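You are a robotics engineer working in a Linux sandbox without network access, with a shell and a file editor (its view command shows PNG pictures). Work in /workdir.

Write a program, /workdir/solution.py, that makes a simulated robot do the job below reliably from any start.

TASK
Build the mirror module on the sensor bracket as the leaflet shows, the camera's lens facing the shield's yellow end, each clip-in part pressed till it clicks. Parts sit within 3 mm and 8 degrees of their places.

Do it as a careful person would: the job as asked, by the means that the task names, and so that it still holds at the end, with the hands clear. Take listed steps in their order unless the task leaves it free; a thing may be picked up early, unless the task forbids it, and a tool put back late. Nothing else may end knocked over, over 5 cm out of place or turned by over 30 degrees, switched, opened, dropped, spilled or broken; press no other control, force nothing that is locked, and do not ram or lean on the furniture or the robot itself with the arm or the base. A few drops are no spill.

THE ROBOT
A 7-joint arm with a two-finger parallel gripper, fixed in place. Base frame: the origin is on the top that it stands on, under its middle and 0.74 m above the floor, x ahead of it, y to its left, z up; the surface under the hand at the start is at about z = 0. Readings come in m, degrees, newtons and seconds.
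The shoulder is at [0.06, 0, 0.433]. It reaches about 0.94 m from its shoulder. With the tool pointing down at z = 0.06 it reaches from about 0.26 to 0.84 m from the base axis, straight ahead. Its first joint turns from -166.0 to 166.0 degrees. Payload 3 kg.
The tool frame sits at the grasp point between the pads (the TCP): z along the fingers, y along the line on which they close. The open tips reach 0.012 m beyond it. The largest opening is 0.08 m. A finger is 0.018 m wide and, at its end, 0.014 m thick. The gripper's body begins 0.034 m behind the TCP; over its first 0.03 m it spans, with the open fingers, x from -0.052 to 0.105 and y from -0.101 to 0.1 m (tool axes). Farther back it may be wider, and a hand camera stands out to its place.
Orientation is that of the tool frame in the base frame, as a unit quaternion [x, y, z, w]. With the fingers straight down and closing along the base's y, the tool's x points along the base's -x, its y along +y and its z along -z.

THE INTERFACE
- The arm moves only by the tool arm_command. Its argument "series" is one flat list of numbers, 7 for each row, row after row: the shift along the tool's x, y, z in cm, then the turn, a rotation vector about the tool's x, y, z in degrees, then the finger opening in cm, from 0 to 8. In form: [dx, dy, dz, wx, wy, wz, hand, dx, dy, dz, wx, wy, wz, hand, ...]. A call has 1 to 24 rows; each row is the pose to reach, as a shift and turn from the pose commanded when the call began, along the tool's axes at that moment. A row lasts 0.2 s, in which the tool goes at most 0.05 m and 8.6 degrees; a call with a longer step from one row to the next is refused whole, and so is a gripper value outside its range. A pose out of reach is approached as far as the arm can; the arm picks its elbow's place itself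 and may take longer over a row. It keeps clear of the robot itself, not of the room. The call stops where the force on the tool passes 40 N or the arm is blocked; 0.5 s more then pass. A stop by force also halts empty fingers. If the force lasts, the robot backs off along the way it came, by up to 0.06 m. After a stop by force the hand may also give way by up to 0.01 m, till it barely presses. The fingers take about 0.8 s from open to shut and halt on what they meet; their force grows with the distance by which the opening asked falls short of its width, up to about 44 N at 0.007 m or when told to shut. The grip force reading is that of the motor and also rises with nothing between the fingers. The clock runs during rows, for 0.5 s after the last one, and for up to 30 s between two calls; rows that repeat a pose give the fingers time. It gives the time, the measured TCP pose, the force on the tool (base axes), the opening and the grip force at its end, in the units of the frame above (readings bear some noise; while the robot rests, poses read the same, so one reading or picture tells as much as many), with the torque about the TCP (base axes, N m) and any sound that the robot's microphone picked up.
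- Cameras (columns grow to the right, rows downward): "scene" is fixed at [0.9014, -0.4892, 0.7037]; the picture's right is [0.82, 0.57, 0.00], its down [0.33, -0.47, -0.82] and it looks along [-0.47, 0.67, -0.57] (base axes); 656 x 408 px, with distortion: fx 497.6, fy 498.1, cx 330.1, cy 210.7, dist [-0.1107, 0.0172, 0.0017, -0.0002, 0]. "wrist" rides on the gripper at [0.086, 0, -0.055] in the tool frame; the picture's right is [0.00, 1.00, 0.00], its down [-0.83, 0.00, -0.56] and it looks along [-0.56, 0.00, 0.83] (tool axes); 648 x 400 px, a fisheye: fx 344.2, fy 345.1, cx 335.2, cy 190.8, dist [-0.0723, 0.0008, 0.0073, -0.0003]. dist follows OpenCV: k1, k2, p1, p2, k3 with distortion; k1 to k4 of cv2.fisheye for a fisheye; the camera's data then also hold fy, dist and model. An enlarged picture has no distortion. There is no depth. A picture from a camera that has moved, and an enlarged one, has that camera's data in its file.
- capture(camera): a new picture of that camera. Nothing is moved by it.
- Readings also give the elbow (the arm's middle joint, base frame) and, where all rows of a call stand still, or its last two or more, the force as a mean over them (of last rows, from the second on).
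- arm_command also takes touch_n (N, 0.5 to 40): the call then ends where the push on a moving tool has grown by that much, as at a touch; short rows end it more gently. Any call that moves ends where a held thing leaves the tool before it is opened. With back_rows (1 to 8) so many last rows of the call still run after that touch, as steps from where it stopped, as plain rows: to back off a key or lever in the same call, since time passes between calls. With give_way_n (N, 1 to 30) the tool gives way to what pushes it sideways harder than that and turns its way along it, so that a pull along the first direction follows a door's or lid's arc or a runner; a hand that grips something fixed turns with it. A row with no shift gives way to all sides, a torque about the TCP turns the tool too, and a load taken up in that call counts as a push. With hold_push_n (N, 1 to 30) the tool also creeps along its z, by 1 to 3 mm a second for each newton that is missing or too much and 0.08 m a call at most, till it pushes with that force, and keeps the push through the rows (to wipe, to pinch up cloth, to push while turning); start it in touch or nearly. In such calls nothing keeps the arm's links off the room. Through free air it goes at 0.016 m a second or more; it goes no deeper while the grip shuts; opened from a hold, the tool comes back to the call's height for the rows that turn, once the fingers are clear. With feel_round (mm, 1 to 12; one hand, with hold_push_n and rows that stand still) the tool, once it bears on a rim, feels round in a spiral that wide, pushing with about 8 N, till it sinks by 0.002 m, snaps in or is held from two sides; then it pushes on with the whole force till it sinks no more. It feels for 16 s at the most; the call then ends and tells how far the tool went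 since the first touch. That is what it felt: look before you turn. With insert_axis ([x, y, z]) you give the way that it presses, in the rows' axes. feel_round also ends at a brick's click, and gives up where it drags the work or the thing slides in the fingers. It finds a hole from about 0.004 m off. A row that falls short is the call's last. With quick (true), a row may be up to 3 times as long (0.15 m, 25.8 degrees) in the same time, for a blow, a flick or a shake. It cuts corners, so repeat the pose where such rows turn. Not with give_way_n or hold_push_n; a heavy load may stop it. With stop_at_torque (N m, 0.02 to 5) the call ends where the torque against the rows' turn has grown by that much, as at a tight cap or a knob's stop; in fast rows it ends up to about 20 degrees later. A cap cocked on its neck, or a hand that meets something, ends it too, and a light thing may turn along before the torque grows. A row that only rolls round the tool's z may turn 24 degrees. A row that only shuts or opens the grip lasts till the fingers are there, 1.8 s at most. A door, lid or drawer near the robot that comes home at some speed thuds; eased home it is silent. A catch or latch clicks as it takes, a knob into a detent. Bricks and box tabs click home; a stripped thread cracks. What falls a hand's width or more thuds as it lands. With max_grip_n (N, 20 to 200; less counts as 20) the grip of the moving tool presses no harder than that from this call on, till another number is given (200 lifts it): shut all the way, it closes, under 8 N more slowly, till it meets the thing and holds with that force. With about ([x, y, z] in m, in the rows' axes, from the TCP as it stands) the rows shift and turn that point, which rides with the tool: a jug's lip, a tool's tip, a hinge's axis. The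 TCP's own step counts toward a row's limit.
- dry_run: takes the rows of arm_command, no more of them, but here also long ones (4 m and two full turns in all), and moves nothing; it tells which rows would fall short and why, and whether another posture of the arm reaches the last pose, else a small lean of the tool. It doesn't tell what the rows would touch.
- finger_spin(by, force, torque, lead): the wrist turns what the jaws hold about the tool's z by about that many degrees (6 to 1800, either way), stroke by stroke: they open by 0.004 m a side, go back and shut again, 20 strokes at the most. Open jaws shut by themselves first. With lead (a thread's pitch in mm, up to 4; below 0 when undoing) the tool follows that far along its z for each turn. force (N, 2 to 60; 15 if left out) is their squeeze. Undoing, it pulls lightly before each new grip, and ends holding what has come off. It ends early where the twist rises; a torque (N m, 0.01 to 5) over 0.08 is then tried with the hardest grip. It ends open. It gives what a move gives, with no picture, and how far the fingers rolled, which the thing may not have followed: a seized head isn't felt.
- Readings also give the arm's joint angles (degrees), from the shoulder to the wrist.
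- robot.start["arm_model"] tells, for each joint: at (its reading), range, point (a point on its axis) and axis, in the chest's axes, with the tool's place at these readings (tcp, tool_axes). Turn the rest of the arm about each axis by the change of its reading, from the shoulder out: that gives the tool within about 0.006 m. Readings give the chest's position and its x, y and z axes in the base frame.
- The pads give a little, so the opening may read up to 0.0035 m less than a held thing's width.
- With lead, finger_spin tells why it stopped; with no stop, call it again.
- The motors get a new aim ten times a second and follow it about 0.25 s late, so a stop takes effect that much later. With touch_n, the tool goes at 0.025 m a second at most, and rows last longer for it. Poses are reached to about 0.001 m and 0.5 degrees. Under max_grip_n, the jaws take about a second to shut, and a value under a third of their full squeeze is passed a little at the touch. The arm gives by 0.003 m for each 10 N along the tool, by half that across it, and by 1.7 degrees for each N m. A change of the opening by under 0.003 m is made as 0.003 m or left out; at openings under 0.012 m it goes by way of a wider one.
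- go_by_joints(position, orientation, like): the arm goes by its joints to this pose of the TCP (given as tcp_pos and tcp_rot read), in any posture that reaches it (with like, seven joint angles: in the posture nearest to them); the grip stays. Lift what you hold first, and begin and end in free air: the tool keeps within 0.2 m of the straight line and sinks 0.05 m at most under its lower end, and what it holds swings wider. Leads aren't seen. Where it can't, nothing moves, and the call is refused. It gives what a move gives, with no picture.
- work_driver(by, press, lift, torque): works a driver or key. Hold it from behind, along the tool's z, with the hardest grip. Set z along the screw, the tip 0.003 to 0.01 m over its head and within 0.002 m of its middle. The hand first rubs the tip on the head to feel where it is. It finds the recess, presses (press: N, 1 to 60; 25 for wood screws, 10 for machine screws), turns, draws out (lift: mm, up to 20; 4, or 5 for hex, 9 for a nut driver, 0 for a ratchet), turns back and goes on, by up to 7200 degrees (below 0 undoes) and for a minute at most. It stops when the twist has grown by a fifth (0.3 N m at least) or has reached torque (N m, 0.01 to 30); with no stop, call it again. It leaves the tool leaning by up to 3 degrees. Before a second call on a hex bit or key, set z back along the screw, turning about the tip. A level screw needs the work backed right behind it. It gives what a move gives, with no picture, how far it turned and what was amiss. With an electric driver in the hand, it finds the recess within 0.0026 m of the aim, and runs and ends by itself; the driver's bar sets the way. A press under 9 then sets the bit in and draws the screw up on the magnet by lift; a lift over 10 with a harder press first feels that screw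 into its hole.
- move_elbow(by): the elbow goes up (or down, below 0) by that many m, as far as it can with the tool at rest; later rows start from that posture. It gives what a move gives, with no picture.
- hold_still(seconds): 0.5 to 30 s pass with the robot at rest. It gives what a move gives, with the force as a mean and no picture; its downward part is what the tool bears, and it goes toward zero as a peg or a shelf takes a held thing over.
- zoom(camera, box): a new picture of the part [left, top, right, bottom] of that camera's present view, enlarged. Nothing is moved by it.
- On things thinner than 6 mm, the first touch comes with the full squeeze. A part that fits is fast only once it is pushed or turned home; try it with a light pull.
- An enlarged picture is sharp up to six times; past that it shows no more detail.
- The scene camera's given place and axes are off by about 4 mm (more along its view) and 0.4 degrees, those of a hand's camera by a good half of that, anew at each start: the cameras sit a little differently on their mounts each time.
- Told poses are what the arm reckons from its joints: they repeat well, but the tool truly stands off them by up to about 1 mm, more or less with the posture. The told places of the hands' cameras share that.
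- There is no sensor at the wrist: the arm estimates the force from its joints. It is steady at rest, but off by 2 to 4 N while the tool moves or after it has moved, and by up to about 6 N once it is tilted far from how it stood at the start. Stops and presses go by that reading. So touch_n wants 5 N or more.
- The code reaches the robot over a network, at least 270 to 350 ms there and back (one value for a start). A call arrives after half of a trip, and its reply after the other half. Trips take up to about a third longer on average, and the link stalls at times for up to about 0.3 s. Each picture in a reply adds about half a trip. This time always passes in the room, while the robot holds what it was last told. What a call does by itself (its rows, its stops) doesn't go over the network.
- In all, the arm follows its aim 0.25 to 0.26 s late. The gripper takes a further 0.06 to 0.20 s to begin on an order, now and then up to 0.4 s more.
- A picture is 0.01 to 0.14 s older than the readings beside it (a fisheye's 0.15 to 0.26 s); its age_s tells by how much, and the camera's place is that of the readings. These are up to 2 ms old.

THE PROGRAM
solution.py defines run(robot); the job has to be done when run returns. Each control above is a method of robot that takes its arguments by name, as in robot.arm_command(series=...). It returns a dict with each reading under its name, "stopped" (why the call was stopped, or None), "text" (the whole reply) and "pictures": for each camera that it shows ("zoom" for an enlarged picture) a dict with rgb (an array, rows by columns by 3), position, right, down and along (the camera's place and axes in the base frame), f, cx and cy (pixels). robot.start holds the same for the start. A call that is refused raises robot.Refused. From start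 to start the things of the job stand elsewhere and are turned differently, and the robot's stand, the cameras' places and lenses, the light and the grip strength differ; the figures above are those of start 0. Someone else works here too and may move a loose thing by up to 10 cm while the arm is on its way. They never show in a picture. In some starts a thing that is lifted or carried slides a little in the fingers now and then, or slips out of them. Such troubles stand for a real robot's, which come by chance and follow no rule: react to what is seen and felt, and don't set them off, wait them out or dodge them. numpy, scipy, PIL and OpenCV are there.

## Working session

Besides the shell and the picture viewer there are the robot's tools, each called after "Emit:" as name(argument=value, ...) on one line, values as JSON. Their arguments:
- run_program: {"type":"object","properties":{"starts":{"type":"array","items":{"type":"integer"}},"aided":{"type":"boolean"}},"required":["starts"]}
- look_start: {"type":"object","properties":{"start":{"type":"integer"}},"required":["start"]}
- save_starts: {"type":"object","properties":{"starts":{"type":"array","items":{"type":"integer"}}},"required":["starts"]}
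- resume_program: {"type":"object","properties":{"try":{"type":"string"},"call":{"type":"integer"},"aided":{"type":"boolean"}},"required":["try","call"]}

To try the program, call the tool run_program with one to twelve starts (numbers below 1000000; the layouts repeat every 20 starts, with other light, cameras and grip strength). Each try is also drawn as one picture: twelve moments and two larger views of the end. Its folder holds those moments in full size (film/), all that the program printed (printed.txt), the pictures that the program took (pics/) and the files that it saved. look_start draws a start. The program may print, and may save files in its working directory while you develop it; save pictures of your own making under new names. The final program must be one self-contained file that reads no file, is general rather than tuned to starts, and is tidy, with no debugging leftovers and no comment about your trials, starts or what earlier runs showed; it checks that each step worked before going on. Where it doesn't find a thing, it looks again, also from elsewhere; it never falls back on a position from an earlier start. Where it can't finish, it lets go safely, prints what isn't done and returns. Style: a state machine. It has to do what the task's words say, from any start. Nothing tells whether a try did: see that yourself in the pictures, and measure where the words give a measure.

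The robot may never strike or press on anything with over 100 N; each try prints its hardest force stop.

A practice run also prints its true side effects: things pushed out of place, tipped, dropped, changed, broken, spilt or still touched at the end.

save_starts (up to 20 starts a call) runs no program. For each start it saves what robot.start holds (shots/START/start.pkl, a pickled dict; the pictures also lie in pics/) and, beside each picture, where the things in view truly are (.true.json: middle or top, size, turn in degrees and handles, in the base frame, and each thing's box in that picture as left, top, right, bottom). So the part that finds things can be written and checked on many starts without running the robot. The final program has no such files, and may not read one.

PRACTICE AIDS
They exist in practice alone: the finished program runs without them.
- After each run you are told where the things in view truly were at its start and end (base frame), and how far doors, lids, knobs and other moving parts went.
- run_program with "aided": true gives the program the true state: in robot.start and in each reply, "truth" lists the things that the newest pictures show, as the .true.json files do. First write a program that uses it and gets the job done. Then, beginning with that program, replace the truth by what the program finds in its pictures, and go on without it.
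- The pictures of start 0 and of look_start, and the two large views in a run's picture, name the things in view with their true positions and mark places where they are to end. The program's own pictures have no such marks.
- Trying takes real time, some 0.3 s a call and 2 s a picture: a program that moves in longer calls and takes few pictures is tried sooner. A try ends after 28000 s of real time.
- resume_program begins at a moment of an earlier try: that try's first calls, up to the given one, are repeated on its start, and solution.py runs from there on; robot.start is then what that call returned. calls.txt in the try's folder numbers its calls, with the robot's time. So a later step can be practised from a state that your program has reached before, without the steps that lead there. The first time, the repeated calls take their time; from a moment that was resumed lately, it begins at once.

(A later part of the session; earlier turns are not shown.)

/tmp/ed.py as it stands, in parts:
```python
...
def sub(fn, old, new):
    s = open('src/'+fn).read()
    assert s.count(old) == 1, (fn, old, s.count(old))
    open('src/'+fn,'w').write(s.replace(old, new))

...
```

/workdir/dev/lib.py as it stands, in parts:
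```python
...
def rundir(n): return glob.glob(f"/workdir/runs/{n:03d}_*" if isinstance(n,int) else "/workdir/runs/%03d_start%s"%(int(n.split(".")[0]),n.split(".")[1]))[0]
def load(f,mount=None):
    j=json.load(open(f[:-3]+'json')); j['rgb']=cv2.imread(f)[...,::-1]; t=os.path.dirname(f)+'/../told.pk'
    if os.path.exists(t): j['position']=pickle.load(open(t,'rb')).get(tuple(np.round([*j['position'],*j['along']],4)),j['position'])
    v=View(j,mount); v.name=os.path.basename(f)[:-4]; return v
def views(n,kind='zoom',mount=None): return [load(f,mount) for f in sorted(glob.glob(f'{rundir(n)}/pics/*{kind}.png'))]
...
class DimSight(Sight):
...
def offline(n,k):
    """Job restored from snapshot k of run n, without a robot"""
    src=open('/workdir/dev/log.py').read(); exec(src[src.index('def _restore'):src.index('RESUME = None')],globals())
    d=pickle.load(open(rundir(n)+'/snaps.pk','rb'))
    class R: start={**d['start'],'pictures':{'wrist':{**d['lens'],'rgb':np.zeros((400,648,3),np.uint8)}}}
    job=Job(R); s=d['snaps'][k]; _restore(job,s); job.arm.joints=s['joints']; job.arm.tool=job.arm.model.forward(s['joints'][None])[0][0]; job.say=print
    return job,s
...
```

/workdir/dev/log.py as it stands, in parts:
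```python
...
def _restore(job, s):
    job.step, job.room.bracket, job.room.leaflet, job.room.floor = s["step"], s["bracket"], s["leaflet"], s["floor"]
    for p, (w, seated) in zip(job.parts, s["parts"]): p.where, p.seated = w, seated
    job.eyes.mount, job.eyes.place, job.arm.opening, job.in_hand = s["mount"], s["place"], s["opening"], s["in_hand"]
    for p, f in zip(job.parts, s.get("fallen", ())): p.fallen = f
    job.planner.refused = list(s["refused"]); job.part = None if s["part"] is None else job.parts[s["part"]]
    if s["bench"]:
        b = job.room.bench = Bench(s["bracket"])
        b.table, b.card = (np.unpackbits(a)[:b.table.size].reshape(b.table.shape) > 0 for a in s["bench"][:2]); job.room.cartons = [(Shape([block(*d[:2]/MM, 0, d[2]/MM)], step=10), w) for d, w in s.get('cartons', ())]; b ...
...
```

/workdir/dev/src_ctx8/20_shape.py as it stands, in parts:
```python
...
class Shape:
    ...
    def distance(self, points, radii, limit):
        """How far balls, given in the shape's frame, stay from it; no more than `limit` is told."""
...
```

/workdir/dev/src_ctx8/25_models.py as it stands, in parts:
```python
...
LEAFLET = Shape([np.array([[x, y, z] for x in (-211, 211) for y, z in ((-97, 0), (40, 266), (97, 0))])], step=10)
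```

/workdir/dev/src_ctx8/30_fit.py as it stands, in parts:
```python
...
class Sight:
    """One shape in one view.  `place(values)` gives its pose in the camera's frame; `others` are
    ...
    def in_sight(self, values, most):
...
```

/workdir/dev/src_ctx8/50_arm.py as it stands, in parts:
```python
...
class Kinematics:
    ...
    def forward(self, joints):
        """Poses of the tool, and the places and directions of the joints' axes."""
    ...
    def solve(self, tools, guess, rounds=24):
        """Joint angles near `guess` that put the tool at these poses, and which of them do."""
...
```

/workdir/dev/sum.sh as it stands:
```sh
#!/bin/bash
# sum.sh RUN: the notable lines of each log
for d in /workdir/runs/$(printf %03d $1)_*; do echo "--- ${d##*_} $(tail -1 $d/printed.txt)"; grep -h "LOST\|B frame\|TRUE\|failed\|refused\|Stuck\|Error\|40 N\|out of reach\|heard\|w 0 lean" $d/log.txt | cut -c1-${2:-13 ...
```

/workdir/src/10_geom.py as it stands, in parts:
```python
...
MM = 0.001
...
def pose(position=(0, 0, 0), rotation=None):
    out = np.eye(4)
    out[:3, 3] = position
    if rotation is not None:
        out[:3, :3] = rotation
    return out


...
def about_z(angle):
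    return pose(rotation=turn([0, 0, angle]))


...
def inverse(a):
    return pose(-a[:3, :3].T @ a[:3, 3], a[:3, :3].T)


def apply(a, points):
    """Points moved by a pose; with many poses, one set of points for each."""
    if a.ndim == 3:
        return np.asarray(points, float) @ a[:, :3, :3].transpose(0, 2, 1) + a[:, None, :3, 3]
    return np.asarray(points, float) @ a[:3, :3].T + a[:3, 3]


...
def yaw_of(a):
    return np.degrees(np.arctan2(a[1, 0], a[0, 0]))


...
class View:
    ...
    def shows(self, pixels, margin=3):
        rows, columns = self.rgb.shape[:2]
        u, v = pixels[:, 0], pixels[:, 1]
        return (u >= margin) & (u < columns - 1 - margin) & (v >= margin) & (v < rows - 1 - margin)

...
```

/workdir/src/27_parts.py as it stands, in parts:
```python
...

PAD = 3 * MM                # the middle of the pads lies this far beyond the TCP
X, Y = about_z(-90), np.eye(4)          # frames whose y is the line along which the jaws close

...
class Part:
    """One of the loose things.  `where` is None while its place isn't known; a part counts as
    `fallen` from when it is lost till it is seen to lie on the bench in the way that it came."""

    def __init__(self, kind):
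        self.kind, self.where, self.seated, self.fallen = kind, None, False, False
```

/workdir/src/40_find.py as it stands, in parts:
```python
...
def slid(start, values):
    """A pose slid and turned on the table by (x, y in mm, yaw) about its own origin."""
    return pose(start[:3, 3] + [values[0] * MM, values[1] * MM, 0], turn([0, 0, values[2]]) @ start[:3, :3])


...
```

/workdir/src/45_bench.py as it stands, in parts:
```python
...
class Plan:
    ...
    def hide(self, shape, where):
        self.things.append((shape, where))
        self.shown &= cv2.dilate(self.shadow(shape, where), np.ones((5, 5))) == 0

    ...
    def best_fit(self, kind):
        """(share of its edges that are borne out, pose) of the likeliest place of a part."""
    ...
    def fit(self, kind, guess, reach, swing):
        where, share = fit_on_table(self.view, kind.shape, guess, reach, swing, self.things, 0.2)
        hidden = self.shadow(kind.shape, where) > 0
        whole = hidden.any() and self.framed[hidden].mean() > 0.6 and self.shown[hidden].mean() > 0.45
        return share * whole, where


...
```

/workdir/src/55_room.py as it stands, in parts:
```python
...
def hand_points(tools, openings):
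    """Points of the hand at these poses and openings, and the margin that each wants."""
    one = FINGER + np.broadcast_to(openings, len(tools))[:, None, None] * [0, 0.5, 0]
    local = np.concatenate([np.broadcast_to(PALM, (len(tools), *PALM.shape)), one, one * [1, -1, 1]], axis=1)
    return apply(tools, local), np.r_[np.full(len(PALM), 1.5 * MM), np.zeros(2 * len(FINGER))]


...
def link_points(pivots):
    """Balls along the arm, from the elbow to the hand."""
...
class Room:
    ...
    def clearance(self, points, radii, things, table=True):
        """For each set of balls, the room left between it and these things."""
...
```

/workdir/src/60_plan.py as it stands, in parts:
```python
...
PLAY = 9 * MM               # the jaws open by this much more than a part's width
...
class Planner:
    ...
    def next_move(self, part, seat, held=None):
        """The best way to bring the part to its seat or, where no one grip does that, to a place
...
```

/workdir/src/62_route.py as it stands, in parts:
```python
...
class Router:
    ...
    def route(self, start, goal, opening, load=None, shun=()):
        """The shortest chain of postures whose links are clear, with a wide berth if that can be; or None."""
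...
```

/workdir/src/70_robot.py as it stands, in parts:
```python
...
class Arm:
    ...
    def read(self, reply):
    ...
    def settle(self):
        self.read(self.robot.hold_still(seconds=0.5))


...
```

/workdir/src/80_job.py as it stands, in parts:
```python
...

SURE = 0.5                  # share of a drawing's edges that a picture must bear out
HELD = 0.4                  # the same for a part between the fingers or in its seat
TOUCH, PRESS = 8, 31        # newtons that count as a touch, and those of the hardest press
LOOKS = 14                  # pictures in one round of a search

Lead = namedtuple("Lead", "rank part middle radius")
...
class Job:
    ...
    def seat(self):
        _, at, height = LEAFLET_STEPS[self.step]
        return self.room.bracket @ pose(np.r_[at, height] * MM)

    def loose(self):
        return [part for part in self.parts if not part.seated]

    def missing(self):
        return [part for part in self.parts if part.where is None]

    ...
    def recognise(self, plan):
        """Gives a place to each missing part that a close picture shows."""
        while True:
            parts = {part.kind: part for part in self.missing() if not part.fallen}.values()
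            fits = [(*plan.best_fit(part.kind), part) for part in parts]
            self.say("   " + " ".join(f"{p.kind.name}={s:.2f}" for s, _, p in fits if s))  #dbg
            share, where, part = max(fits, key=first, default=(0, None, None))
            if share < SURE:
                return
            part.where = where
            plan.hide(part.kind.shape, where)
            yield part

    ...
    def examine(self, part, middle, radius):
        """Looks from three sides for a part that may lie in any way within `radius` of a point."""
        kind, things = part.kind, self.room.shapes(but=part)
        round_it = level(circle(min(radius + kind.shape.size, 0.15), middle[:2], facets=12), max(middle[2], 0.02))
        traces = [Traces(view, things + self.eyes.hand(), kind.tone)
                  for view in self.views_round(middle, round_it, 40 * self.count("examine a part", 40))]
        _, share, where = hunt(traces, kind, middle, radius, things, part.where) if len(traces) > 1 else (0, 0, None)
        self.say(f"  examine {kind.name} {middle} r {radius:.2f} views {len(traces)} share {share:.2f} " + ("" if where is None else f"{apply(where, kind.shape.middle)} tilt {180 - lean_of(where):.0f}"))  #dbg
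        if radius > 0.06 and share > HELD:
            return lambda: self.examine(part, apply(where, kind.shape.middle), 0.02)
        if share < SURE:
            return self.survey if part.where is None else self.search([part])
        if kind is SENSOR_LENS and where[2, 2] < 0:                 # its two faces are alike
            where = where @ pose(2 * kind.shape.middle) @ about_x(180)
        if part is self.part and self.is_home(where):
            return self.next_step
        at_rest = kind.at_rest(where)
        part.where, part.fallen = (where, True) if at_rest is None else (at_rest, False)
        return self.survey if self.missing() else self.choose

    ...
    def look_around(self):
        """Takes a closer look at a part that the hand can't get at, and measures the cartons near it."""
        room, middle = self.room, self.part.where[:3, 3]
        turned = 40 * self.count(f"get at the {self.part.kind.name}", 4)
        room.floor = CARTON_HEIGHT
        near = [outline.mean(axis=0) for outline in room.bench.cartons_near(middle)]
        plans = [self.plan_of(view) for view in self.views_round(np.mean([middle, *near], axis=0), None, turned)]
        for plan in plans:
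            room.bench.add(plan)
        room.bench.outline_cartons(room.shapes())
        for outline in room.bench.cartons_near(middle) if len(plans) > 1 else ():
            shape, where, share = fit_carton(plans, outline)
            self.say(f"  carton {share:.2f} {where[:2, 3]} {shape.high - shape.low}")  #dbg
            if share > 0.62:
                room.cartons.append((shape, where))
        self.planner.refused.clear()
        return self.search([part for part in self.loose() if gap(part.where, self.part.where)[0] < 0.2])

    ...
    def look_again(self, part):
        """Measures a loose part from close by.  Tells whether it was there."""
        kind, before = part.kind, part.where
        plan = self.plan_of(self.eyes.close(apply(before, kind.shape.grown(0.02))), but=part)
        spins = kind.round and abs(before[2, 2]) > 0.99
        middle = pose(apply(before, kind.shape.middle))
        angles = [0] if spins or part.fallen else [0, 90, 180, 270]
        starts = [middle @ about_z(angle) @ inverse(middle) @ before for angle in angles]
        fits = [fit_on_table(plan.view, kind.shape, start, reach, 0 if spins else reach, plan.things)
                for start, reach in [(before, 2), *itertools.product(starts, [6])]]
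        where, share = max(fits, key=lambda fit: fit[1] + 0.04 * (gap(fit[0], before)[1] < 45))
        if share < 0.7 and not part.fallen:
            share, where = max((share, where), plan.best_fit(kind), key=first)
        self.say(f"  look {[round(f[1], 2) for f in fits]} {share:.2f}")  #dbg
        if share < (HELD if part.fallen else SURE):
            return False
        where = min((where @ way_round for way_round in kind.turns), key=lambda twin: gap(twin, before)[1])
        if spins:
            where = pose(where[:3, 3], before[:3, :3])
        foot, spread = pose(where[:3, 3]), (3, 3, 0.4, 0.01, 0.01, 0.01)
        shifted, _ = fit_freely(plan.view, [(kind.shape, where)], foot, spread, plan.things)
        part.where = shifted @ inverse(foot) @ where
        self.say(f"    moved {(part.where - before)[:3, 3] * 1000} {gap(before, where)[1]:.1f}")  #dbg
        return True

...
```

```bash
cd /workdir; export OMP_NUM_THREADS=1; cat > /tmp/ed7.py <<'EOF'
exec(open('/tmp/ed.py').read().split("sub('10_geom.py'")[0])
sub('27_parts.py', '''    `fallen` from when it is lost till it is seen to lie on the bench in the way that it came."""

    def __init__(self, kind):
        self.kind, self.where, self.seated, self.fallen = kind, None, False, False
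''', '''    `fallen` from when it is lost till it is seen to lie on the bench in the way that it came.
    `share` tells how well a picture has borne its place out."""

    def __init__(self, kind):
        self.kind, self.where, self.seated, self.fallen, self.share = kind, None, False, False, 0

    def to_beat(self):
        """The share that a fit needs to give this part a new place."""
        return SURE if self.where is None else self.share + 0.03

    def covers(self, point):
        """Whether the part is thought to lie at this point."""
        if self.where is None:
            return False
        return self.kind.shape.distance(apply(inverse(self.where), [point]), np.zeros(1), 1.0)[0] < 3 * MM
''')
sub('27_parts.py', '''PAD = 3 * MM                # the middle of the pads lies this far beyond the TCP
''', '''SURE = 0.5                  # share of a drawing's edges that a picture must bear out
HELD = 0.4                  # the same for a part between the fingers or in its seat
PLAIN = 0.62                # the share that leaves no doubt
PAD = 3 * MM                # the middle of the pads lies this far beyond the TCP
''')
sub('80_job.py', '''SURE = 0.5                  # share of a drawing's edges that a picture must bear out
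HELD = 0.4                  # the same for a part between the fingers or in its seat
''', '')
sub('80_job.py', '''        """Gives a place to each missing part that a close picture shows."""
        while True:
            parts = {part.kind: part for part in self.missing() if not part.fallen}.values()
            fits = [(*plan.best_fit(part.kind), part) for part in parts]
            self.say("   " + " ".join(f"{p.kind.name}={s:.2f}" for s, _, p in fits if s))  #dbg
            share, where, part = max(fits, key=first, default=(0, None, None))
            if share < SURE:
                return
            part.where = where
            plan.hide(part.kind.shape, where)
''', '''        """Gives a place to each missing part that a close picture shows, and a better one to a doubtful part."""
        while self.missing():
            doubtful = [part for part in self.loose() if not part.fallen and part.to_beat() < PLAIN]
            parts = {part.kind: part for part in sorted(doubtful, key=Part.to_beat, reverse=True)}.values()
            fits = [(*plan.best_fit(part.kind), part) for part in parts]
            self.say("   " + " ".join(f"{p.kind.name}={s:.2f}" for s, _, p in fits if s))  #dbg
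            fits = [fit for fit in fits if fit[0] > fit[2].to_beat()]
            if not fits:
                return
            share, where, part = max(fits, key=first)
            part.where, part.share = where, share
            plan.hide(part.kind.shape, where)
''')
sub('80_job.py', '''        at_rest = kind.at_rest(where)
        part.where, part.fallen = (where, True) if at_rest is None else (at_rest, False)
''', '''        for other in self.loose():
            if other.share < PLAIN and other.covers(apply(where, kind.shape.middle)):
                other.where = None
        at_rest = kind.at_rest(where)
        part.where, part.fallen, part.share = (where, True, share) if at_rest is None else (at_rest, False, share)
''')
sub('80_job.py', '''        part.where = shifted @ inverse(foot) @ where
''', '''        part.where, part.share = shifted @ inverse(foot) @ where, share
''')
sub('80_job.py', "            if share > 0.62:\n", "            if share > PLAIN:\n")
EOF
python3 /tmp/ed7.py; sed -i 's/^    for p, f in zip(job.parts, s.get("fallen", ())): p.fallen = f/    for p, f in zip(job.parts, s.get("fallen", ())): p.fallen, p.share = f, 1/' dev/log.py; dev/final.sh; python3 dev/lint.py; dev/build.sh dev/log.py
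```

```text
2400 solution.py
2518 solution.py
```

Emit:
run_program(starts=[74,80,81,82,83,84,85,86,87,88,89])

```text
start 74: the program ran to its end; ended at 633 s after 305 calls; force stops 0; side effects: none; picture: runs/036_start74/film.png
truly, at the start (base frame, m): sensor lens middle [0.146, -0.471, 0.006], turned 10.0 degrees; glare shield middle [0.336, -0.26, 0.011], turned -146.0 degrees; lane camera middle [0.045, -0.304, 0.011], turned -13.0 degrees; light sensor middle [0.081, -0.475, 0.008], turned -136.0 degrees; humidity sensor middle [0.137, -0.596, 0.009], turned -93.0 degrees; sensor cover middle [0.215, -0.235, 0.018], turned -105.0 degrees; sensor cover middle [0.385, -0.041, 0.018], turned 150.0 degrees; mirror stem middle [0.362, -0.609, 0.012], turned 178.0 degrees; mirror head middle [0.32, -0.769, 0.013], turned -99.0 degrees; leaflet middle [0.542, -0.558, 0.133], turned -84.0 degrees
truly, at the end (base frame, m): sensor cover middle [0.3, -0.483, 0.04], turned -90.0 degrees; sensor cover middle [0.3, -0.397, 0.04], turned 90.0 degrees; mirror stem middle [0.203, -0.44, 0.053], turned 90.0 degrees; mirror head middle [0.203, -0.44, 0.087], turned 90.0 degrees; leaflet middle [0.542, -0.558, 0.133], turned -84.0 degrees
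The mirror module is built.
step 9

start 80: the program ran to its end; ended at 868 s after 432 calls; force stops 0; side effects: none; picture: runs/036_start80/film.png
truly, at the start (base frame, m): sensor lens middle [0.592, -0.004, 0.006], turned 158.0 degrees; glare shield middle [0.208, 0.146, 0.011], turned -179.0 degrees; lane camera middle [0.329, 0.084, 0.011], turned 33.0 degrees; light sensor middle [0.623, 0.239, 0.008], turned -10.0 degrees; humidity sensor middle [0.65, 0.139, 0.009], turned -119.0 degrees; sensor cover middle [0.198, 0.287, 0.018], turned -71.0 degrees; sensor cover middle [0.024, 0.38, 0.018], turned 3.0 degrees; mirror stem middle [0.542, 0.148, 0.012], turned 114.0 degrees; mirror head middle [0.675, 0.349, 0.013], turned -170.0 degrees
truly, at the end (base frame, m): sensor cover middle [0.397, 0.3, 0.04], turned 0.0 degrees; sensor cover middle [0.483, 0.3, 0.04], turned 0.0 degrees; mirror head middle [0.44, 0.203, 0.087], turned 180.0 degrees; leaflet middle [0.442, 0.594, 0.133], turned -4.0 degrees
The mirror module is built.
step 9

start 81: the program ran to its end; ended at 598 s after 298 calls; force stops 0; side effects: none; picture: runs/036_start81/film.png
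truly, at the start (base frame, m): sensor lens middle [0.6, -0.231, 0.006], turned -44.0 degrees; glare shield middle [0.467, -0.325, 0.011], turned -113.0 degrees; lane camera middle [0.284, -0.095, 0.011], turned 2.0 degrees; light sensor middle [0.655, -0.406, 0.008], turned 114.0 degrees; humidity sensor middle [0.524, -0.407, 0.009], turned 56.0 degrees; sensor cover middle [0.329, 0.034, 0.018], turned -43.0 degrees; sensor cover middle [0.211, 0.177, 0.018], turned -124.0 degrees; mirror stem middle [0.669, -0.202, 0.012], turned -114.0 degrees; mirror head middle [0.627, -0.515, 0.013], turned 133.0 degrees
truly, at the end (base frame, m): sensor cover middle [0.554, -0.129, 0.04], turned -45.0 degrees; sensor cover middle [0.493, -0.069, 0.04], turned -45.0 degrees; mirror head middle [0.455, -0.168, 0.088], turned 135.0 degrees; leaflet middle [0.732, 0.016, 0.133], turned -36.0 degrees
The mirror module is built.
step 9

start 82: the program ran to its end; ended at 573 s after 284 calls; force stops 0; side effects: none; picture: runs/036_start82/film.png
truly, at the start (base frame, m): sensor lens middle [0.643, -0.516, 0.006], turned 90.0 degrees; glare shield middle [0.309, -0.169, 0.011], turned 13.0 degrees; lane camera middle [0.339, 0.099, 0.011], turned 9.0 degrees; light sensor middle [0.659, -0.139, 0.008], turned -48.0 degrees; humidity sensor middle [0.782, -0.104, 0.009], turned 46.0 degrees; sensor cover middle [0.225, 0.014, 0.018], turned -56.0 degrees; sensor cover middle [0.226, 0.267, 0.018], turned -66.0 degrees; mirror stem middle [0.582, -0.204, 0.012], turned -83.0 degrees; mirror head middle [0.598, -0.399, 0.013], turned 53.0 degrees; leaflet middle [0.638, 0.172, 0.133], turned -63.0 degrees
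truly, at the end (base frame, m): sensor cover middle [0.422, 0.002, 0.04], turned 135.0 degrees; sensor cover middle [0.483, -0.059, 0.04], turned 135.0 degrees; mirror stem middle [0.384, -0.097, 0.053], turned -45.0 degrees; mirror head middle [0.384, -0.097, 0.087], turned 135.0 degrees; leaflet middle [0.642, 0.173, 0.133], turned -62.0 degrees
The mirror module is built.
step 9

start 83: the program ran to its end; ended at 593 s after 294 calls; force stops 0; side effects: none; picture: runs/036_start83/film.png
truly, at the start (base frame, m): sensor lens middle [0.598, 0.223, 0.006], turned -17.0 degrees; glare shield middle [0.276, 0.294, 0.011], turned -80.0 degrees; lane camera middle [0.274, 0.172, 0.011], turned -18.0 degrees; light sensor middle [0.375, 0.092, 0.008], turned -28.0 degrees; humidity sensor middle [0.871, 0.112, 0.009], turned -113.0 degrees; sensor cover middle [0.187, 0.254, 0.018], turned 7.0 degrees; sensor cover middle [0.127, 0.416, 0.018], turned 168.0 degrees; mirror stem middle [0.557, 0.052, 0.012], turned -68.0 degrees; mirror head middle [0.723, 0.356, 0.013], turned -172.0 degrees
truly, at the end (base frame, m): sensor cover middle [0.483, 0.3, 0.04], turned 0.0 degrees; sensor cover middle [0.397, 0.3, 0.04], turned 0.0 degrees; mirror head middle [0.44, 0.203, 0.087], turned 180.0 degrees; leaflet middle [0.461, 0.564, 0.133], turned 7.0 degrees
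The mirror module is built.
step 9

start 84: the program ran to its end; ended at 630 s after 307 calls; force stops 0; side effects: none; picture: runs/036_start84/film.png
truly, at the start (base frame, m): sensor lens middle [0.669, -0.187, 0.006], turned 129.0 degrees; glare shield middle [0.332, 0.079, 0.011], turned 151.0 degrees; lane camera middle [0.325, -0.276, 0.011], turned 178.0 degrees; light sensor middle [0.521, -0.384, 0.008], turned 164.0 degrees; humidity sensor middle [0.647, -0.479, 0.009], turned -49.0 degrees; sensor cover middle [0.255, -0.047, 0.018], turned -130.0 degrees; sensor cover middle [0.222, 0.11, 0.018], turned -67.0 degrees; mirror stem middle [0.608, -0.569, 0.012], turned -50.0 degrees; mirror head middle [0.785, -0.299, 0.013], turned 121.0 degrees; leaflet middle [0.673, 0.127, 0.133], turned -47.0 degrees
truly, at the end (base frame, m): sensor cover middle [0.554, -0.129, 0.04], turned -45.0 degrees; sensor cover middle [0.493, -0.069, 0.04], turned -45.0 degrees; mirror head middle [0.454, -0.167, 0.087], turned -45.0 degrees; leaflet middle [0.673, 0.127, 0.133], turned -47.0 degrees
The mirror module is built.
step 9

start 85: the program ran to its end; ended at 600 s after 293 calls; force stops 0; side effects: none; picture: runs/036_start85/film.png
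truly, at the start (base frame, m): sensor lens middle [0.789, 0.088, 0.006], turned 39.0 degrees; glare shield middle [0.302, 0.036, 0.011], turned 133.0 degrees; lane camera middle [0.39, 0.08, 0.011], turned 170.0 degrees; light sensor middle [0.707, 0.079, 0.008], turned 72.0 degrees; humidity sensor middle [0.501, 0.122, 0.009], turned 40.0 degrees; sensor cover middle [0.232, 0.221, 0.018], turned 13.0 degrees; sensor cover middle [0.053, 0.412, 0.018], turned 131.0 degrees; mirror stem middle [0.6, 0.401, 0.012], turned 59.0 degrees; mirror head middle [0.662, 0.265, 0.013], turned -178.0 degrees
truly, at the end (base frame, m): sensor cover middle [0.483, 0.3, 0.04], turned 0.0 degrees; sensor cover middle [0.397, 0.3, 0.04], turned 0.0 degrees; mirror stem middle [0.44, 0.203, 0.053], turned 0.0 degrees; mirror head middle [0.44, 0.203, 0.087], turned 0.0 degrees; leaflet middle [0.49, 0.597, 0.133], turned 3.0 degrees
The mirror module is built.
step 9

start 86: the program ran to its end; ended at 661 s after 325 calls; force stops 0; side effects: none; picture: runs/036_start86/film.png
truly, at the start (base frame, m): sensor lens middle [0.849, 0.133, 0.006], turned 36.0 degrees; glare shield middle [0.427, 0.084, 0.011], turned 53.0 degrees; lane camera middle [0.302, 0.021, 0.011], turned -68.0 degrees; light sensor middle [0.637, 0.009, 0.008], turned -26.0 degrees; humidity sensor middle [0.489, 0.079, 0.009], turned -106.0 degrees; sensor cover middle [0.163, 0.242, 0.018], turned 2.0 degrees; sensor cover middle [0.157, 0.444, 0.018], turned 30.0 degrees; mirror stem middle [0.635, 0.23, 0.012], turned 135.0 degrees; mirror head middle [0.83, 0.289, 0.013], turned -46.0 degrees
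truly, at the end (base frame, m): sensor cover middle [0.397, 0.3, 0.04], turned 0.0 degrees; sensor cover middle [0.483, 0.3, 0.04], turned 0.0 degrees; mirror stem middle [0.44, 0.203, 0.053], turned 0.0 degrees; mirror head middle [0.44, 0.203, 0.087], turned 0.0 degrees; leaflet middle [0.492, 0.541, 0.133], turned 5.0 degrees
The mirror module is built.
step 9

start 87: the program ran to its end; ended at 595 s after 307 calls; force stops 0; side effects: none; picture: runs/036_start87/film.png
truly, at the start (base frame, m): sensor lens middle [0.709, 0.075, 0.006], turned 124.0 degrees; glare shield middle [0.229, 0.304, 0.011], turned 71.0 degrees; lane camera middle [0.425, 0.094, 0.011], turned 145.0 degrees; light sensor middle [0.572, 0.233, 0.008], turned 56.0 degrees; humidity sensor middle [0.463, 0.003, 0.009], turned -1.0 degrees; sensor cover middle [0.273, 0.052, 0.018], turned 10.0 degrees; sensor cover middle [0.066, 0.322, 0.018], turned 31.0 degrees; mirror stem middle [0.642, 0.146, 0.012], turned 81.0 degrees; mirror head middle [0.722, 0.263, 0.013], turned 25.0 degrees
truly, at the end (base frame, m): sensor cover middle [0.397, 0.3, 0.04], turned 0.0 degrees; sensor cover middle [0.483, 0.3, 0.04], turned 0.0 degrees; mirror stem middle [0.44, 0.203, 0.053], turned 0.0 degrees; mirror head middle [0.44, 0.203, 0.087], turned 0.0 degrees; leaflet middle [0.503, 0.563, 0.133], turned -11.0 degrees
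The mirror module is built.
step 9

start 88: the program ran to its end; ended at 605 s after 302 calls; force stops 0; side effects: none; picture: runs/036_start88/film.png
truly, at the start (base frame, m): sensor lens middle [0.638, 0.242, 0.006], turned -117.0 degrees; glare shield middle [0.302, 0.094, 0.011], turned 6.0 degrees; lane camera middle [0.471, 0.121, 0.011], turned 126.0 degrees; light sensor middle [0.593, 0.399, 0.008], turned -37.0 degrees; humidity sensor middle [0.633, 0.179, 0.009], turned -6.0 degrees; sensor cover middle [0.207, 0.195, 0.018], turned 0.0 degrees; sensor cover middle [0.215, 0.379, 0.018], turned -119.0 degrees; mirror stem middle [0.746, 0.143, 0.012], turned -86.0 degrees; mirror head middle [0.763, 0.298, 0.013], turned -88.0 degrees
truly, at the end (base frame, m): sensor cover middle [0.483, 0.3, 0.04], turned 180.0 degrees; sensor cover middle [0.397, 0.3, 0.04], turned 180.0 degrees; mirror stem middle [0.44, 0.203, 0.053], turned 0.0 degrees; mirror head middle [0.44, 0.203, 0.087], turned 180.0 degrees; leaflet middle [0.433, 0.589, 0.133], turned -11.0 degrees
The mirror module is built.
step 9

start 89: the program ran to its end; ended at 786 s after 379 calls; force stops 0; side effects: none; picture: runs/036_start89/film.png
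truly, at the start (base frame, m): sensor lens middle [0.618, 0.268, 0.006], turned 50.0 degrees; glare shield middle [0.26, 0.305, 0.011], turned 84.0 degrees; lane camera middle [0.283, 0.211, 0.011], turned 25.0 degrees; light sensor middle [0.82, 0.262, 0.008], turned -7.0 degrees; humidity sensor middle [0.648, 0.133, 0.009], turned 89.0 degrees; sensor cover middle [0.167, 0.214, 0.018], turned -4.0 degrees; sensor cover middle [0.055, 0.361, 0.018], turned 79.0 degrees; mirror stem middle [0.776, 0.167, 0.012], turned 152.0 degrees; mirror head middle [0.783, 0.346, 0.013], turned -180.0 degrees; leaflet middle [0.462, 0.509, 0.133], turned -6.0 degrees
truly, at the end (base frame, m): sensor cover middle [0.483, 0.3, 0.04], turned 0.0 degrees; sensor cover middle [0.397, 0.3, 0.04], turned 0.0 degrees; mirror stem middle [0.44, 0.203, 0.053], turned -180.0 degrees; mirror head middle [0.44, 0.203, 0.087], turned 0.0 degrees; leaflet middle [0.462, 0.509, 0.133], turned -6.0 degrees
The mirror module is built.
step 9
```

```bash
cd /workdir; export OMP_NUM_THREADS=1; head -30 dev/t37.py; head -30 runs/036_start82/log.txt | cut -c1-150; head -50 runs/036_start82/calls.txt | tr '\n' ';'; dev/sum.sh 36 130 10 | grep -v "B frame"
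```

```text
src=open('/workdir/dev/t14.py').read(); exec(src[:src.index("if __name__")])
for d in sorted(glob.glob('runs/03[12]_start*')):
    s=int(d.split('start')[1]); job,sn=offline(f"{int(d[5:8])}.{s}",0); room=job.room
    lf=inverse(room.bracket)@room.leaflet
    pts=apply(room.leaflet,lattice((-211,-97,0),(211,97,0),4)*MM)+0.004*UP
    g=BRACKET.distance(apply(inverse(room.bracket),pts),np.zeros(len(pts)),1.).min()
    best=[]
    for p in room.parts:
        c=apply(p.where,p.kind.shape.middle); q=apply(p.where,p.kind.shape.points)
        f=lambda c:np.max([c[...,0]-0.146,-0.2-c[...,0],c[...,1]-0.213,-0.13-c[...,1]],axis=0)
        best.append((round(f(c)*1000),round(f(q).min()*1000),p.kind.name))
    gaps=min((room.clearance(apply(p.where,p.kind.shape.points)[None],0,[(a,b,0) for a,b,_ in room.things(but=p)],False)[0],p.kind.name) for p in room.parts)
    print(s,(lf[:2,3]*1000).round(),round(yaw_of(lf)),'gap',round(g*1000),sorted(best)[:2],round(gaps[0]*1000),gaps[1])
   7 bracket 0.48
   7 leaflet 0.68 [0.64 0.18] -63
  13   view 0.73 [ 0.43 -0.04]
  19   view 0.64 [ 0.43 -0.05]
  27   view 0.75 [ 0.44 -0.04]
  27 calibrated 0.68 [434.86 -45.49] -44.53 [-2.56 -1.21  0.98] [-0.04 -0.03 -0.04]
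  27 survey: 6515 open, worth 1.00, missing ['lane camera', 'glare shield', 'humidity sensor', 'sensor lens', 'light sensor', 'sensor cover', 'sensor 
  35    lane camera=0.12 glare shield=0.19 sensor lens=0.66 mirror stem=0.22
  35    lane camera=0.12 glare shield=0.19 mirror stem=0.22
  35    lane camera=0.13 sensor cover=0.30 mirror stem=0.13 mirror head=0.77
  35    
  35    lane camera=0.28 glare shield=0.59 light sensor=0.21 mirror stem=0.26
  35    
  35    humidity sensor=0.77
  35    
  35    lane camera=0.17 light sensor=0.84 mirror stem=0.20
  35    lane camera=0.26 mirror stem=0.26
  35    lane camera=0.19 mirror stem=0.61
  35    
  35    
  35    lane camera=0.12
  35 survey: 3649 open, worth 0.99, missing ['lane camera', 'sensor cover', 'sensor cover']
  64    lane camera=0.70 sensor cover=0.07
  64    sensor cover=0.07
  64    sensor cover=0.90
  64    
  64    sensor cover=0.91
  64 survey: 1623 open, worth 0.63, missing []
  74 survey: 1040 open, worth 0.63, missing []
  83 survey: 550 open, worth 0.39, missing []
1 1.7 s arm_command;2 2.0 s capture;3 6.0 s go_by_joints;4 7.4 s hold_still;5 7.7 s capture;6 11.7 s go_by_joints;7 13.1 s hold_still;8 13.4 s zoom;9 17.2 s go_by_joints;10 18.6 s hold_still;11 18.9 s zoom;12 22.3 s go_by_joints;13 25.3 s go_by_joints;14 26.7 s hold_still;15 27.1 s zoom;16 30.5 s go_by_joints;17 33.4 s go_by_joints;18 34.8 s hold_still;19 35.1 s capture;20 37.3 s zoom;21 41.6 s zoom;22 44.0 s zoom;23 47.1 s zoom;24 48.5 s zoom;25 52.4 s zoom;26 54.6 s zoom;27 55.5 s zoom;28 59.3 s go_by_joints;29 62.3 s go_by_joints;30 63.6 s hold_still;31 64.0 s capture;32 65.1 s zoom;33 66.9 s zoom;34 68.0 s zoom;35 70.8 s go_by_joints;36 72.9 s go_by_joints;37 74.3 s hold_still;38 74.6 s capture;39 77.2 s go_by_joints;40 79.4 s go_by_joints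;41 81.6 s go_by_joints;42 82.9 s hold_still;43 83.3 s capture;44 86.5 s go_by_joints;45 89.2 s go_by_joints;46 91.6 s go_by_joints;47 93.0 s hold_still;48 93.3 s capture;49 95.4 s arm_command;50 98.6 s go_by_joints;--- start74 step 9
 449   LOST at [ 0.06 -0.48  0.03] stopped in row 5: the held thing left the tool; the commanded pose is now the measured one
      [625] heard: pop
--- start80 step 9
 116   LOST at [0.33 0.08 0.09] stopped in row 5: the held thing left the tool; the commanded pose is now the measured one
 257   LOST at [0.4  0.33 0.1 ] stopped in row 1: the held thing left the tool; the commanded pose is now the measured one
 336   LOST at [0.4  0.33 0.09] stopped in row 2: the held thing left the tool; the commanded pose is now the measured one
 609 == sensor cover: cost 0.0 w 0 lean 0 > 0 seat False tilt 0 > 0
--- start81 step 9
 187   grasp failed None (np.float64(0.0010068943407120327), np.float64(0.48200949802913917))
--- start82 step 9
--- start83 step 9
--- start84 step 9
      [608] heard: pop
      [622] heard: pop
--- start85 step 9
--- start86 step 9
 561 == mirror head: cost 0.6 w 0 lean 24 > 24 seat False tilt 0 > 0
--- start87 step 9
      [211] heard: thud
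 211   LOST at [0.5  0.14 0.1 ] the held thing left the tool; the commanded pose is now the measured one
--- start88 step 9
--- start89 step 9
 100   LOST at [0.28 0.21 0.09] stopped in row 5: the held thing left the tool; the commanded pose is now the measured one
 422 == sensor cover: cost 1.4 w 0 lean 32 > 32 seat False tilt 0 > 0
 481   LOST at [0.21 0.3  0.09] stopped in row 4: the held thing left the tool; the commanded pose is now the measured one
 611   LOST at [0.55 0.06 0.08] stopped in row 1: the held thing left the tool; the commanded pose is now the measured one
```

```bash
cd /workdir; export OMP_NUM_THREADS=1; ls runs/036_start82/film runs/031_start42/film | tr '\n' ' '; cat > /tmp/t.py <<'EOF'
exec(open('/workdir/dev/lib.py').read())
for n in ('36.82','31.42'):
    job,s=offline(n,0); print('leaflet',job.room.leaflet[:2,3],yaw_of(job.room.leaflet))
    for v in views(n,'wrist',job.eyes.mount):
        back=inverse(v.camera); st=job.room.leaflet
        S=[Sight(v,LEAFLET,lambda x:back@slid(st,x))]
        x,sh=settle(S,np.zeros(3),(10,10,3),(4,3,1.5,0.8))
        print(v.name,len(S[0].in_sight(x,999)),x.round(1),round(sh,2))
EOF
python3 /tmp/t.py
```

```text
runs/031_start42/film: 00_0s.png 01_24s.png 02_63s.png 03_89s.png 04_114s.png 05_165s.png 06_206s.png 07_295s.png 08_367s.png 09_456s.png 10_628s.png 11_682s.png  runs/036_start82/film: 00_0s.png 01_19s.png 02_44s.png 03_83s.png 04_110s.png 05_139s.png 06_175s.png 07_217s.png 08_277s.png 09_382s.png 10_473s.png 11_573s.png leaflet [0.643 0.178] -61.479517344631155
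000_wrist 116 [-3.2 -4.9 -0.9] 0.62
006_wrist 88 [-1.1 -1.8  0.8] 0.64
024_wrist 75 [ 1.5  5.1 -1.7] 0.24
040_wrist 66 [-1.3 -2.6 -0.9] 0.53
049_wrist 40 [-2.7  7.3 -1.1] 0.7
056_wrist 50 [ 4.7 -2.5 -1. ] 0.63
062_wrist 0 [0. 0. 0.] 0.0
leaflet [0.657 0.174] -62.45052881699707
000_wrist 116 [-5.5  1.5  1.2] 0.69
005_wrist 83 [-7.5  3.7  1.3] 0.4
023_wrist 83 [-2.3  4.6 -1. ] 0.12
035_wrist 63 [-4.7  2.   0.4] 0.48
042_wrist 56 [-6.6 -2.8 -0.1] 0.6
047_wrist 0 [0. 0. 0.] 0.0
052_wrist 0 [0. 0. 0.] 0.0
057_wrist 100 [ 0.2 -4.8  1.3] 0.4
138_wrist 73 [-8.   4.4  0.9] 0.55
272_wrist 51 [2.3 1.6 1. ] 0.7
```

View /workdir/runs/036_start82/film.png

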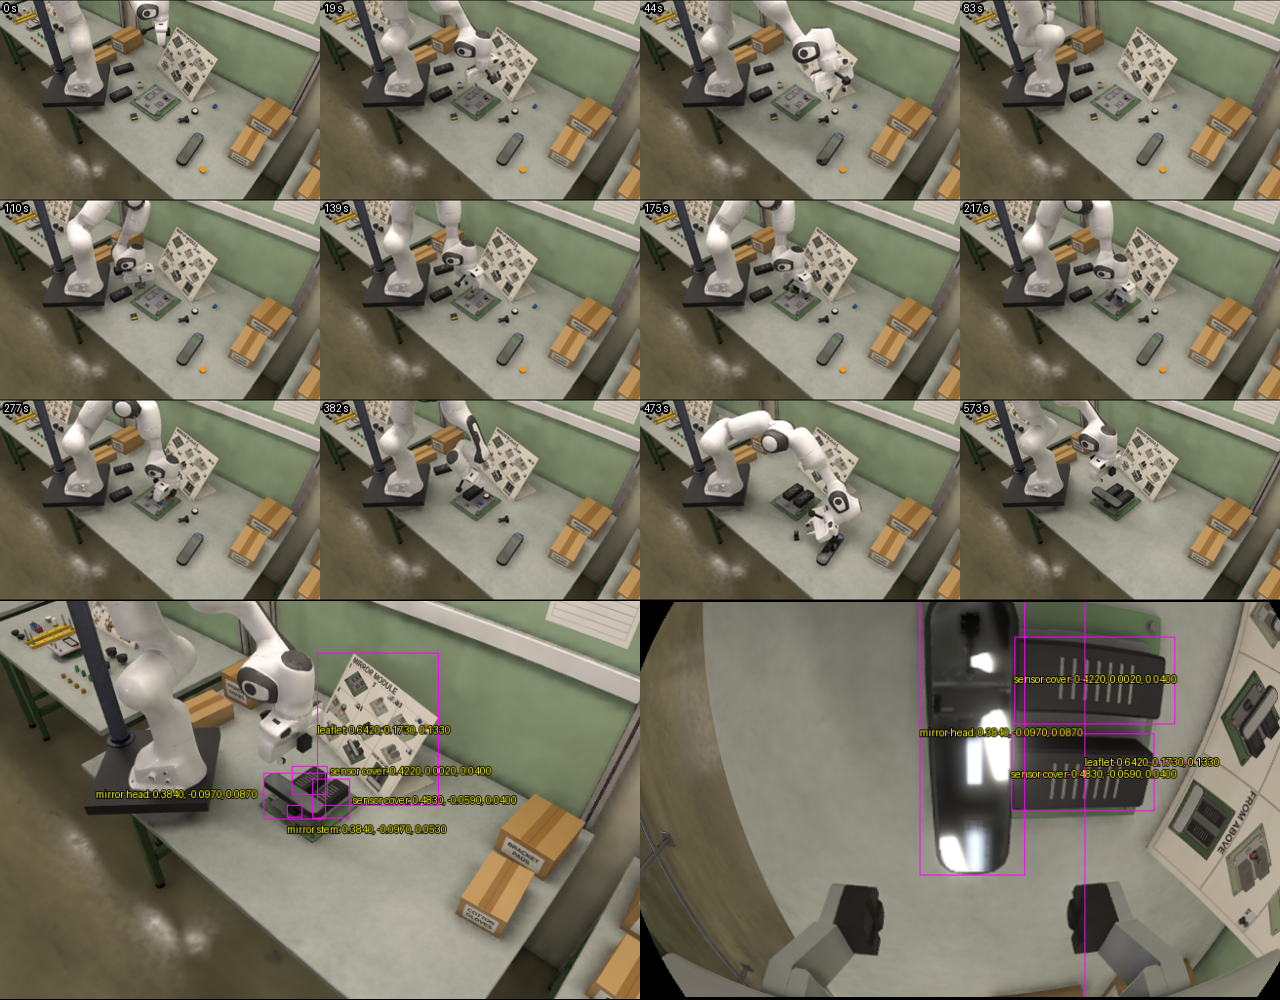

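```bash
cd /workdir; export OMP_NUM_THREADS=1; cat > /tmp/t.py <<'EOF'
import cv2,glob,numpy as np
for d in ('036_start82','031_start42'):
    fs=sorted(glob.glob(f'runs/{d}/film/*.png')); ims=[cv2.imread(f,0) for f in fs]; print(ims[0].shape)
    orb=cv2.goodFeaturesToTrack
    h,w=ims[0].shape; m=np.zeros((h,w),np.uint8); m[int(h*.15):int(h*.5),int(w*.5):int(w*.68)]=1
    p=orb(ims[0],80,0.05,3,mask=m)
    for f,im in zip(fs,ims):
        q,st,err=cv2.calcOpticalFlowPyrLK(ims[0],im,p,None,winSize=(11,11),maxLevel=1)
        ok=(st[:,0]>0)&(err[:,0]<8); dd=(q-p)[ok,0]
        print(f[-11:],ok.sum(),np.median(dd,axis=0).round(2) if ok.any() else None)
EOF
python3 /tmp/t.py;  grep -v "press \[" runs/036_start82/log.txt | grep "==\|grasp\|settled\|stopped\|refused" | cut -c1-130
```

```text
(400, 640)
m/00_0s.png 80 [0. 0.]
/01_19s.png 18 [ 0.01 -0.04]
/02_44s.png 2 [ 0.16 -0.19]
/03_83s.png 9 [-0.04 -0.07]
04_110s.png 24 [-0.01 -0.  ]
05_139s.png 21 [-0.   -0.01]
06_175s.png 30 [ 0.05 -0.  ]
07_217s.png 21 [ 1.91 -0.2 ]
08_277s.png 19 [ 1.9  -0.21]
09_382s.png 19 [ 1.95 -0.28]
10_473s.png 10 [ 1.93 -0.5 ]
11_573s.png 46 [ 1.3  -0.24]
(400, 640)
m/00_0s.png 28 [0. 0.]
/01_24s.png 8 [-0.3  -0.15]
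/02_63s.png 2 [-0.58 -0.02]
/03_89s.png 11 [-0.28 -0.17]
04_114s.png 6 [-0.14 -0.11]
05_165s.png 9 [-0.26 -0.17]
06_206s.png 8 [-0.29 -0.15]
07_295s.png 4 [-0.27 -0.32]
08_367s.png 8 [-0.27 -0.18]
09_456s.png 8 [-0.29 -0.16]
10_628s.png 4 [ 0.12 -0.35]
11_682s.png 1 [0.76 1.28]
  93 == lane camera: cost 1.2 w 36 lean 0 > 0 seat True tilt 0 > 0
 112   grasp off [-0.28  0.4  -0.49] width 35.2
 140 == glare shield: cost 1.2 w 36 lean 0 > 0 seat True tilt 0 > 0
 155   grasp off [ 0.37  0.1  -0.53] width 35.2
 185 == humidity sensor: cost 1.2 w 28 lean 0 > 0 seat True tilt 0 > 0
 204   grasp off [-0.13  0.62 -0.02] width 27.1
 237 == sensor lens: cost 1.7 w 32 lean 6 > 6 seat True tilt 0 > 0
 254   grasp off [-0.01 -0.08 -0.91] width 29.2
 283 == light sensor: cost 0.7 w 40 lean 0 > 0 seat True tilt 0 > 0
 299   grasp off [-0.15 -0.08 -0.22] width 38.6
 335 == sensor cover: cost 3.8 w 56 lean 30 > 30 seat True tilt 0 > 0
 353   grasp off [-1.26  0.39  0.33] width 55.7
 382 == sensor cover: cost 0.3 w 56 lean 0 > 0 seat True tilt 0 > 0
 400   grasp off [-0.63 -0.02  0.06] width 55.4
 432 == mirror stem: cost 6.3 w 18 lean 33 > 60 seat False tilt 93 > 0
 450   grasp off [-0.13  1.18 -0.11] width 17.3
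 473 == mirror stem: cost 0.1 w 18 lean 0 > 0 seat True tilt 0 > 0
 489   grasp off [-0.59  0.86 -0.31] width 17.5
 517 == mirror head: cost 0.5 w 56 lean 6 > 6 seat True tilt 0 > 0
 536   grasp off [ 0.01 -0.46 -0.39] width 55.9
```

```bash
cd /workdir; export OMP_NUM_THREADS=1; cat > /tmp/t.py <<'EOF'
exec(open('/workdir/dev/lib.py').read())
d=pickle.load(open(rundir('36.82')+'/snaps.pk','rb'))
k=[i for i,s in enumerate(d['snaps']) if s['tag']=='choose' and s['step']==2][0]
job,s=offline('36.82',k); R=job.router; job.room.floor=1.5*MM
true=pose((0.638,0.172,0))@about_z(-63); est=job.room.leaflet
print(inverse(true)@est)
part=job.parts[2]; m=job.planner.next_move(part,job.seat())
def report(tag,J,op):
    T,P,_=job.arm.model.forward(J)
    for nm,L in (('est',est),('true',true)):
        th=[(LEAFLET,L,0)]
        pts,rad=hand_points(T,op)
        print(tag,nm,'hand',(job.room.clearance(pts,rad,th,False)*1000).round().astype(int),'links',(job.room.clearance(*link_points(P),th,False)*1000).round().astype(int))
def along(ch): return np.vstack([a+np.linspace(0,1,14)[:,None]*(b-a) for a,b in zip(ch,ch[1:])])
ch=R.route(s['joints'],m.pick.joints,m.span+PLAY); print(ch); report('in',along(ch),m.span+PLAY)
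low=job.arm.model.solve(m.pick.tool[None],m.pick.joints)[0]; report('down',along([m.pick.joints,low[0]]),m.span+PLAY)
ch=R.route(m.pick.joints,m.put.joints,m.width,(part,inverse(m.pick.tool)@m.pick.where)); print(ch); report('out',along(ch),m.width)
print(m.pick.tool)
EOF
python3 /tmp/t.py; awk '$2>183 && $2<220' runs/036_start82/calls.txt | tr '\n' ';'
```

```text
[[ 1.    -0.027  0.    -0.003]
 [ 0.027  1.     0.     0.007]
 [ 0.     0.     1.     0.   ]
 [ 0.     0.     0.     1.   ]]
[[   5.4     21.3     -1.4    154.6     -1.3      5.     -39.8  ]
 [  -3.892   20.672   -0.517  115.834   -0.489   43.766 -113.126]
 [  -8.063   41.522   -0.002   81.016    0.004   57.464 -144.484]
 [  -8.065   60.031    0.      76.417    0.004   43.555 -144.484]]
in est hand [20 20 20 20 20 20 20 20 20 20 20 20 20 20 20 20 20 20 20 20 20 20 20 20 20 20 20 20 20 20 20 20 20 20 20 20 20 20 20 20 20 20] links [20 20 20 20 20 20 20 20 20 20 20 20 20 20 20 20 20 20 20 20 20 20 20 20 20 20 20 20 20 20 20 20 20 20 20 20 20 20 20 20 20 20]
in true hand [20 20 20 20 20 20 20 20 20 20 20 20 20 20 20 20 20 20 20 20 20 20 20 20 20 20 20 20 20 20 20 20 20 20 20 20 20 20 20 20 20 20] links [20 20 20 20 20 20 20 20 20 20 20 20 20 20 20 20 20 20 20 20 20 20 20 20 20 20 20 20 20 20 20 20 20 20 20 20 20 20 20 20 20 20]
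down est hand [20 20 20 20 20 20 20 20 20 20 20 20 20 20] links [20 20 20 20 20 20 20 20 20 20 20 20 20 17]
down true hand [20 20 20 20 20 20 20 20 20 20 20 20 20 20] links [20 20 20 20 20 20 20 19 17 14 12 10  7  5]
[[  -8.065   60.031    0.      76.417    0.004   43.555 -144.484]
 [  -8.063   41.522   -0.002   81.016    0.004   57.464 -144.484]
 [ -11.483   22.576    0.003  151.363    0.006    6.063  -56.958]]
out est hand [20 20 20 20 20 20 20 20 20 20 20 20 20 20 20 20 20 20 20 20 20 20 20 20 20 20 20 20] links [20 20 20 20 20 20 20 20 20 20 20 20 20 20 20 20 20 20 20 20 20 20 20 20 20 20 20 20]
out true hand [20 20 20 20 20 20 20 20 20 20 20 20 20 20 20 20 20 20 20 20 20 20 20 20 20 20 20 20] links [20 20 20 20 20 20 20 20 20 20 20 20 20 20 20 20 20 20 20 20 20 20 20 20 20 20 20 20]
[[ 0.724 -0.689  0.     0.78 ]
 [-0.689 -0.724  0.    -0.102]
 [ 0.     0.    -1.     0.021]
 [ 0.     0.     0.     1.   ]]
93 185.3 s arm_command;94 185.7 s zoom;95 187.4 s arm_command;96 190.3 s go_by_joints;97 192.3 s go_by_joints;98 194.1 s go_by_joints;99 195.4 s hold_still;100 195.8 s zoom;101 198.2 s arm_command;102 202.6 s arm_command;103 203.9 s arm_command;104 206.3 s arm_command;105 208.0 s go_by_joints;106 210.1 s go_by_joints;107 212.1 s go_by_joints;108 213.5 s hold_still;109 217.1 s arm_command;110 217.4 s zoom;111 218.2 s zoom;
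```

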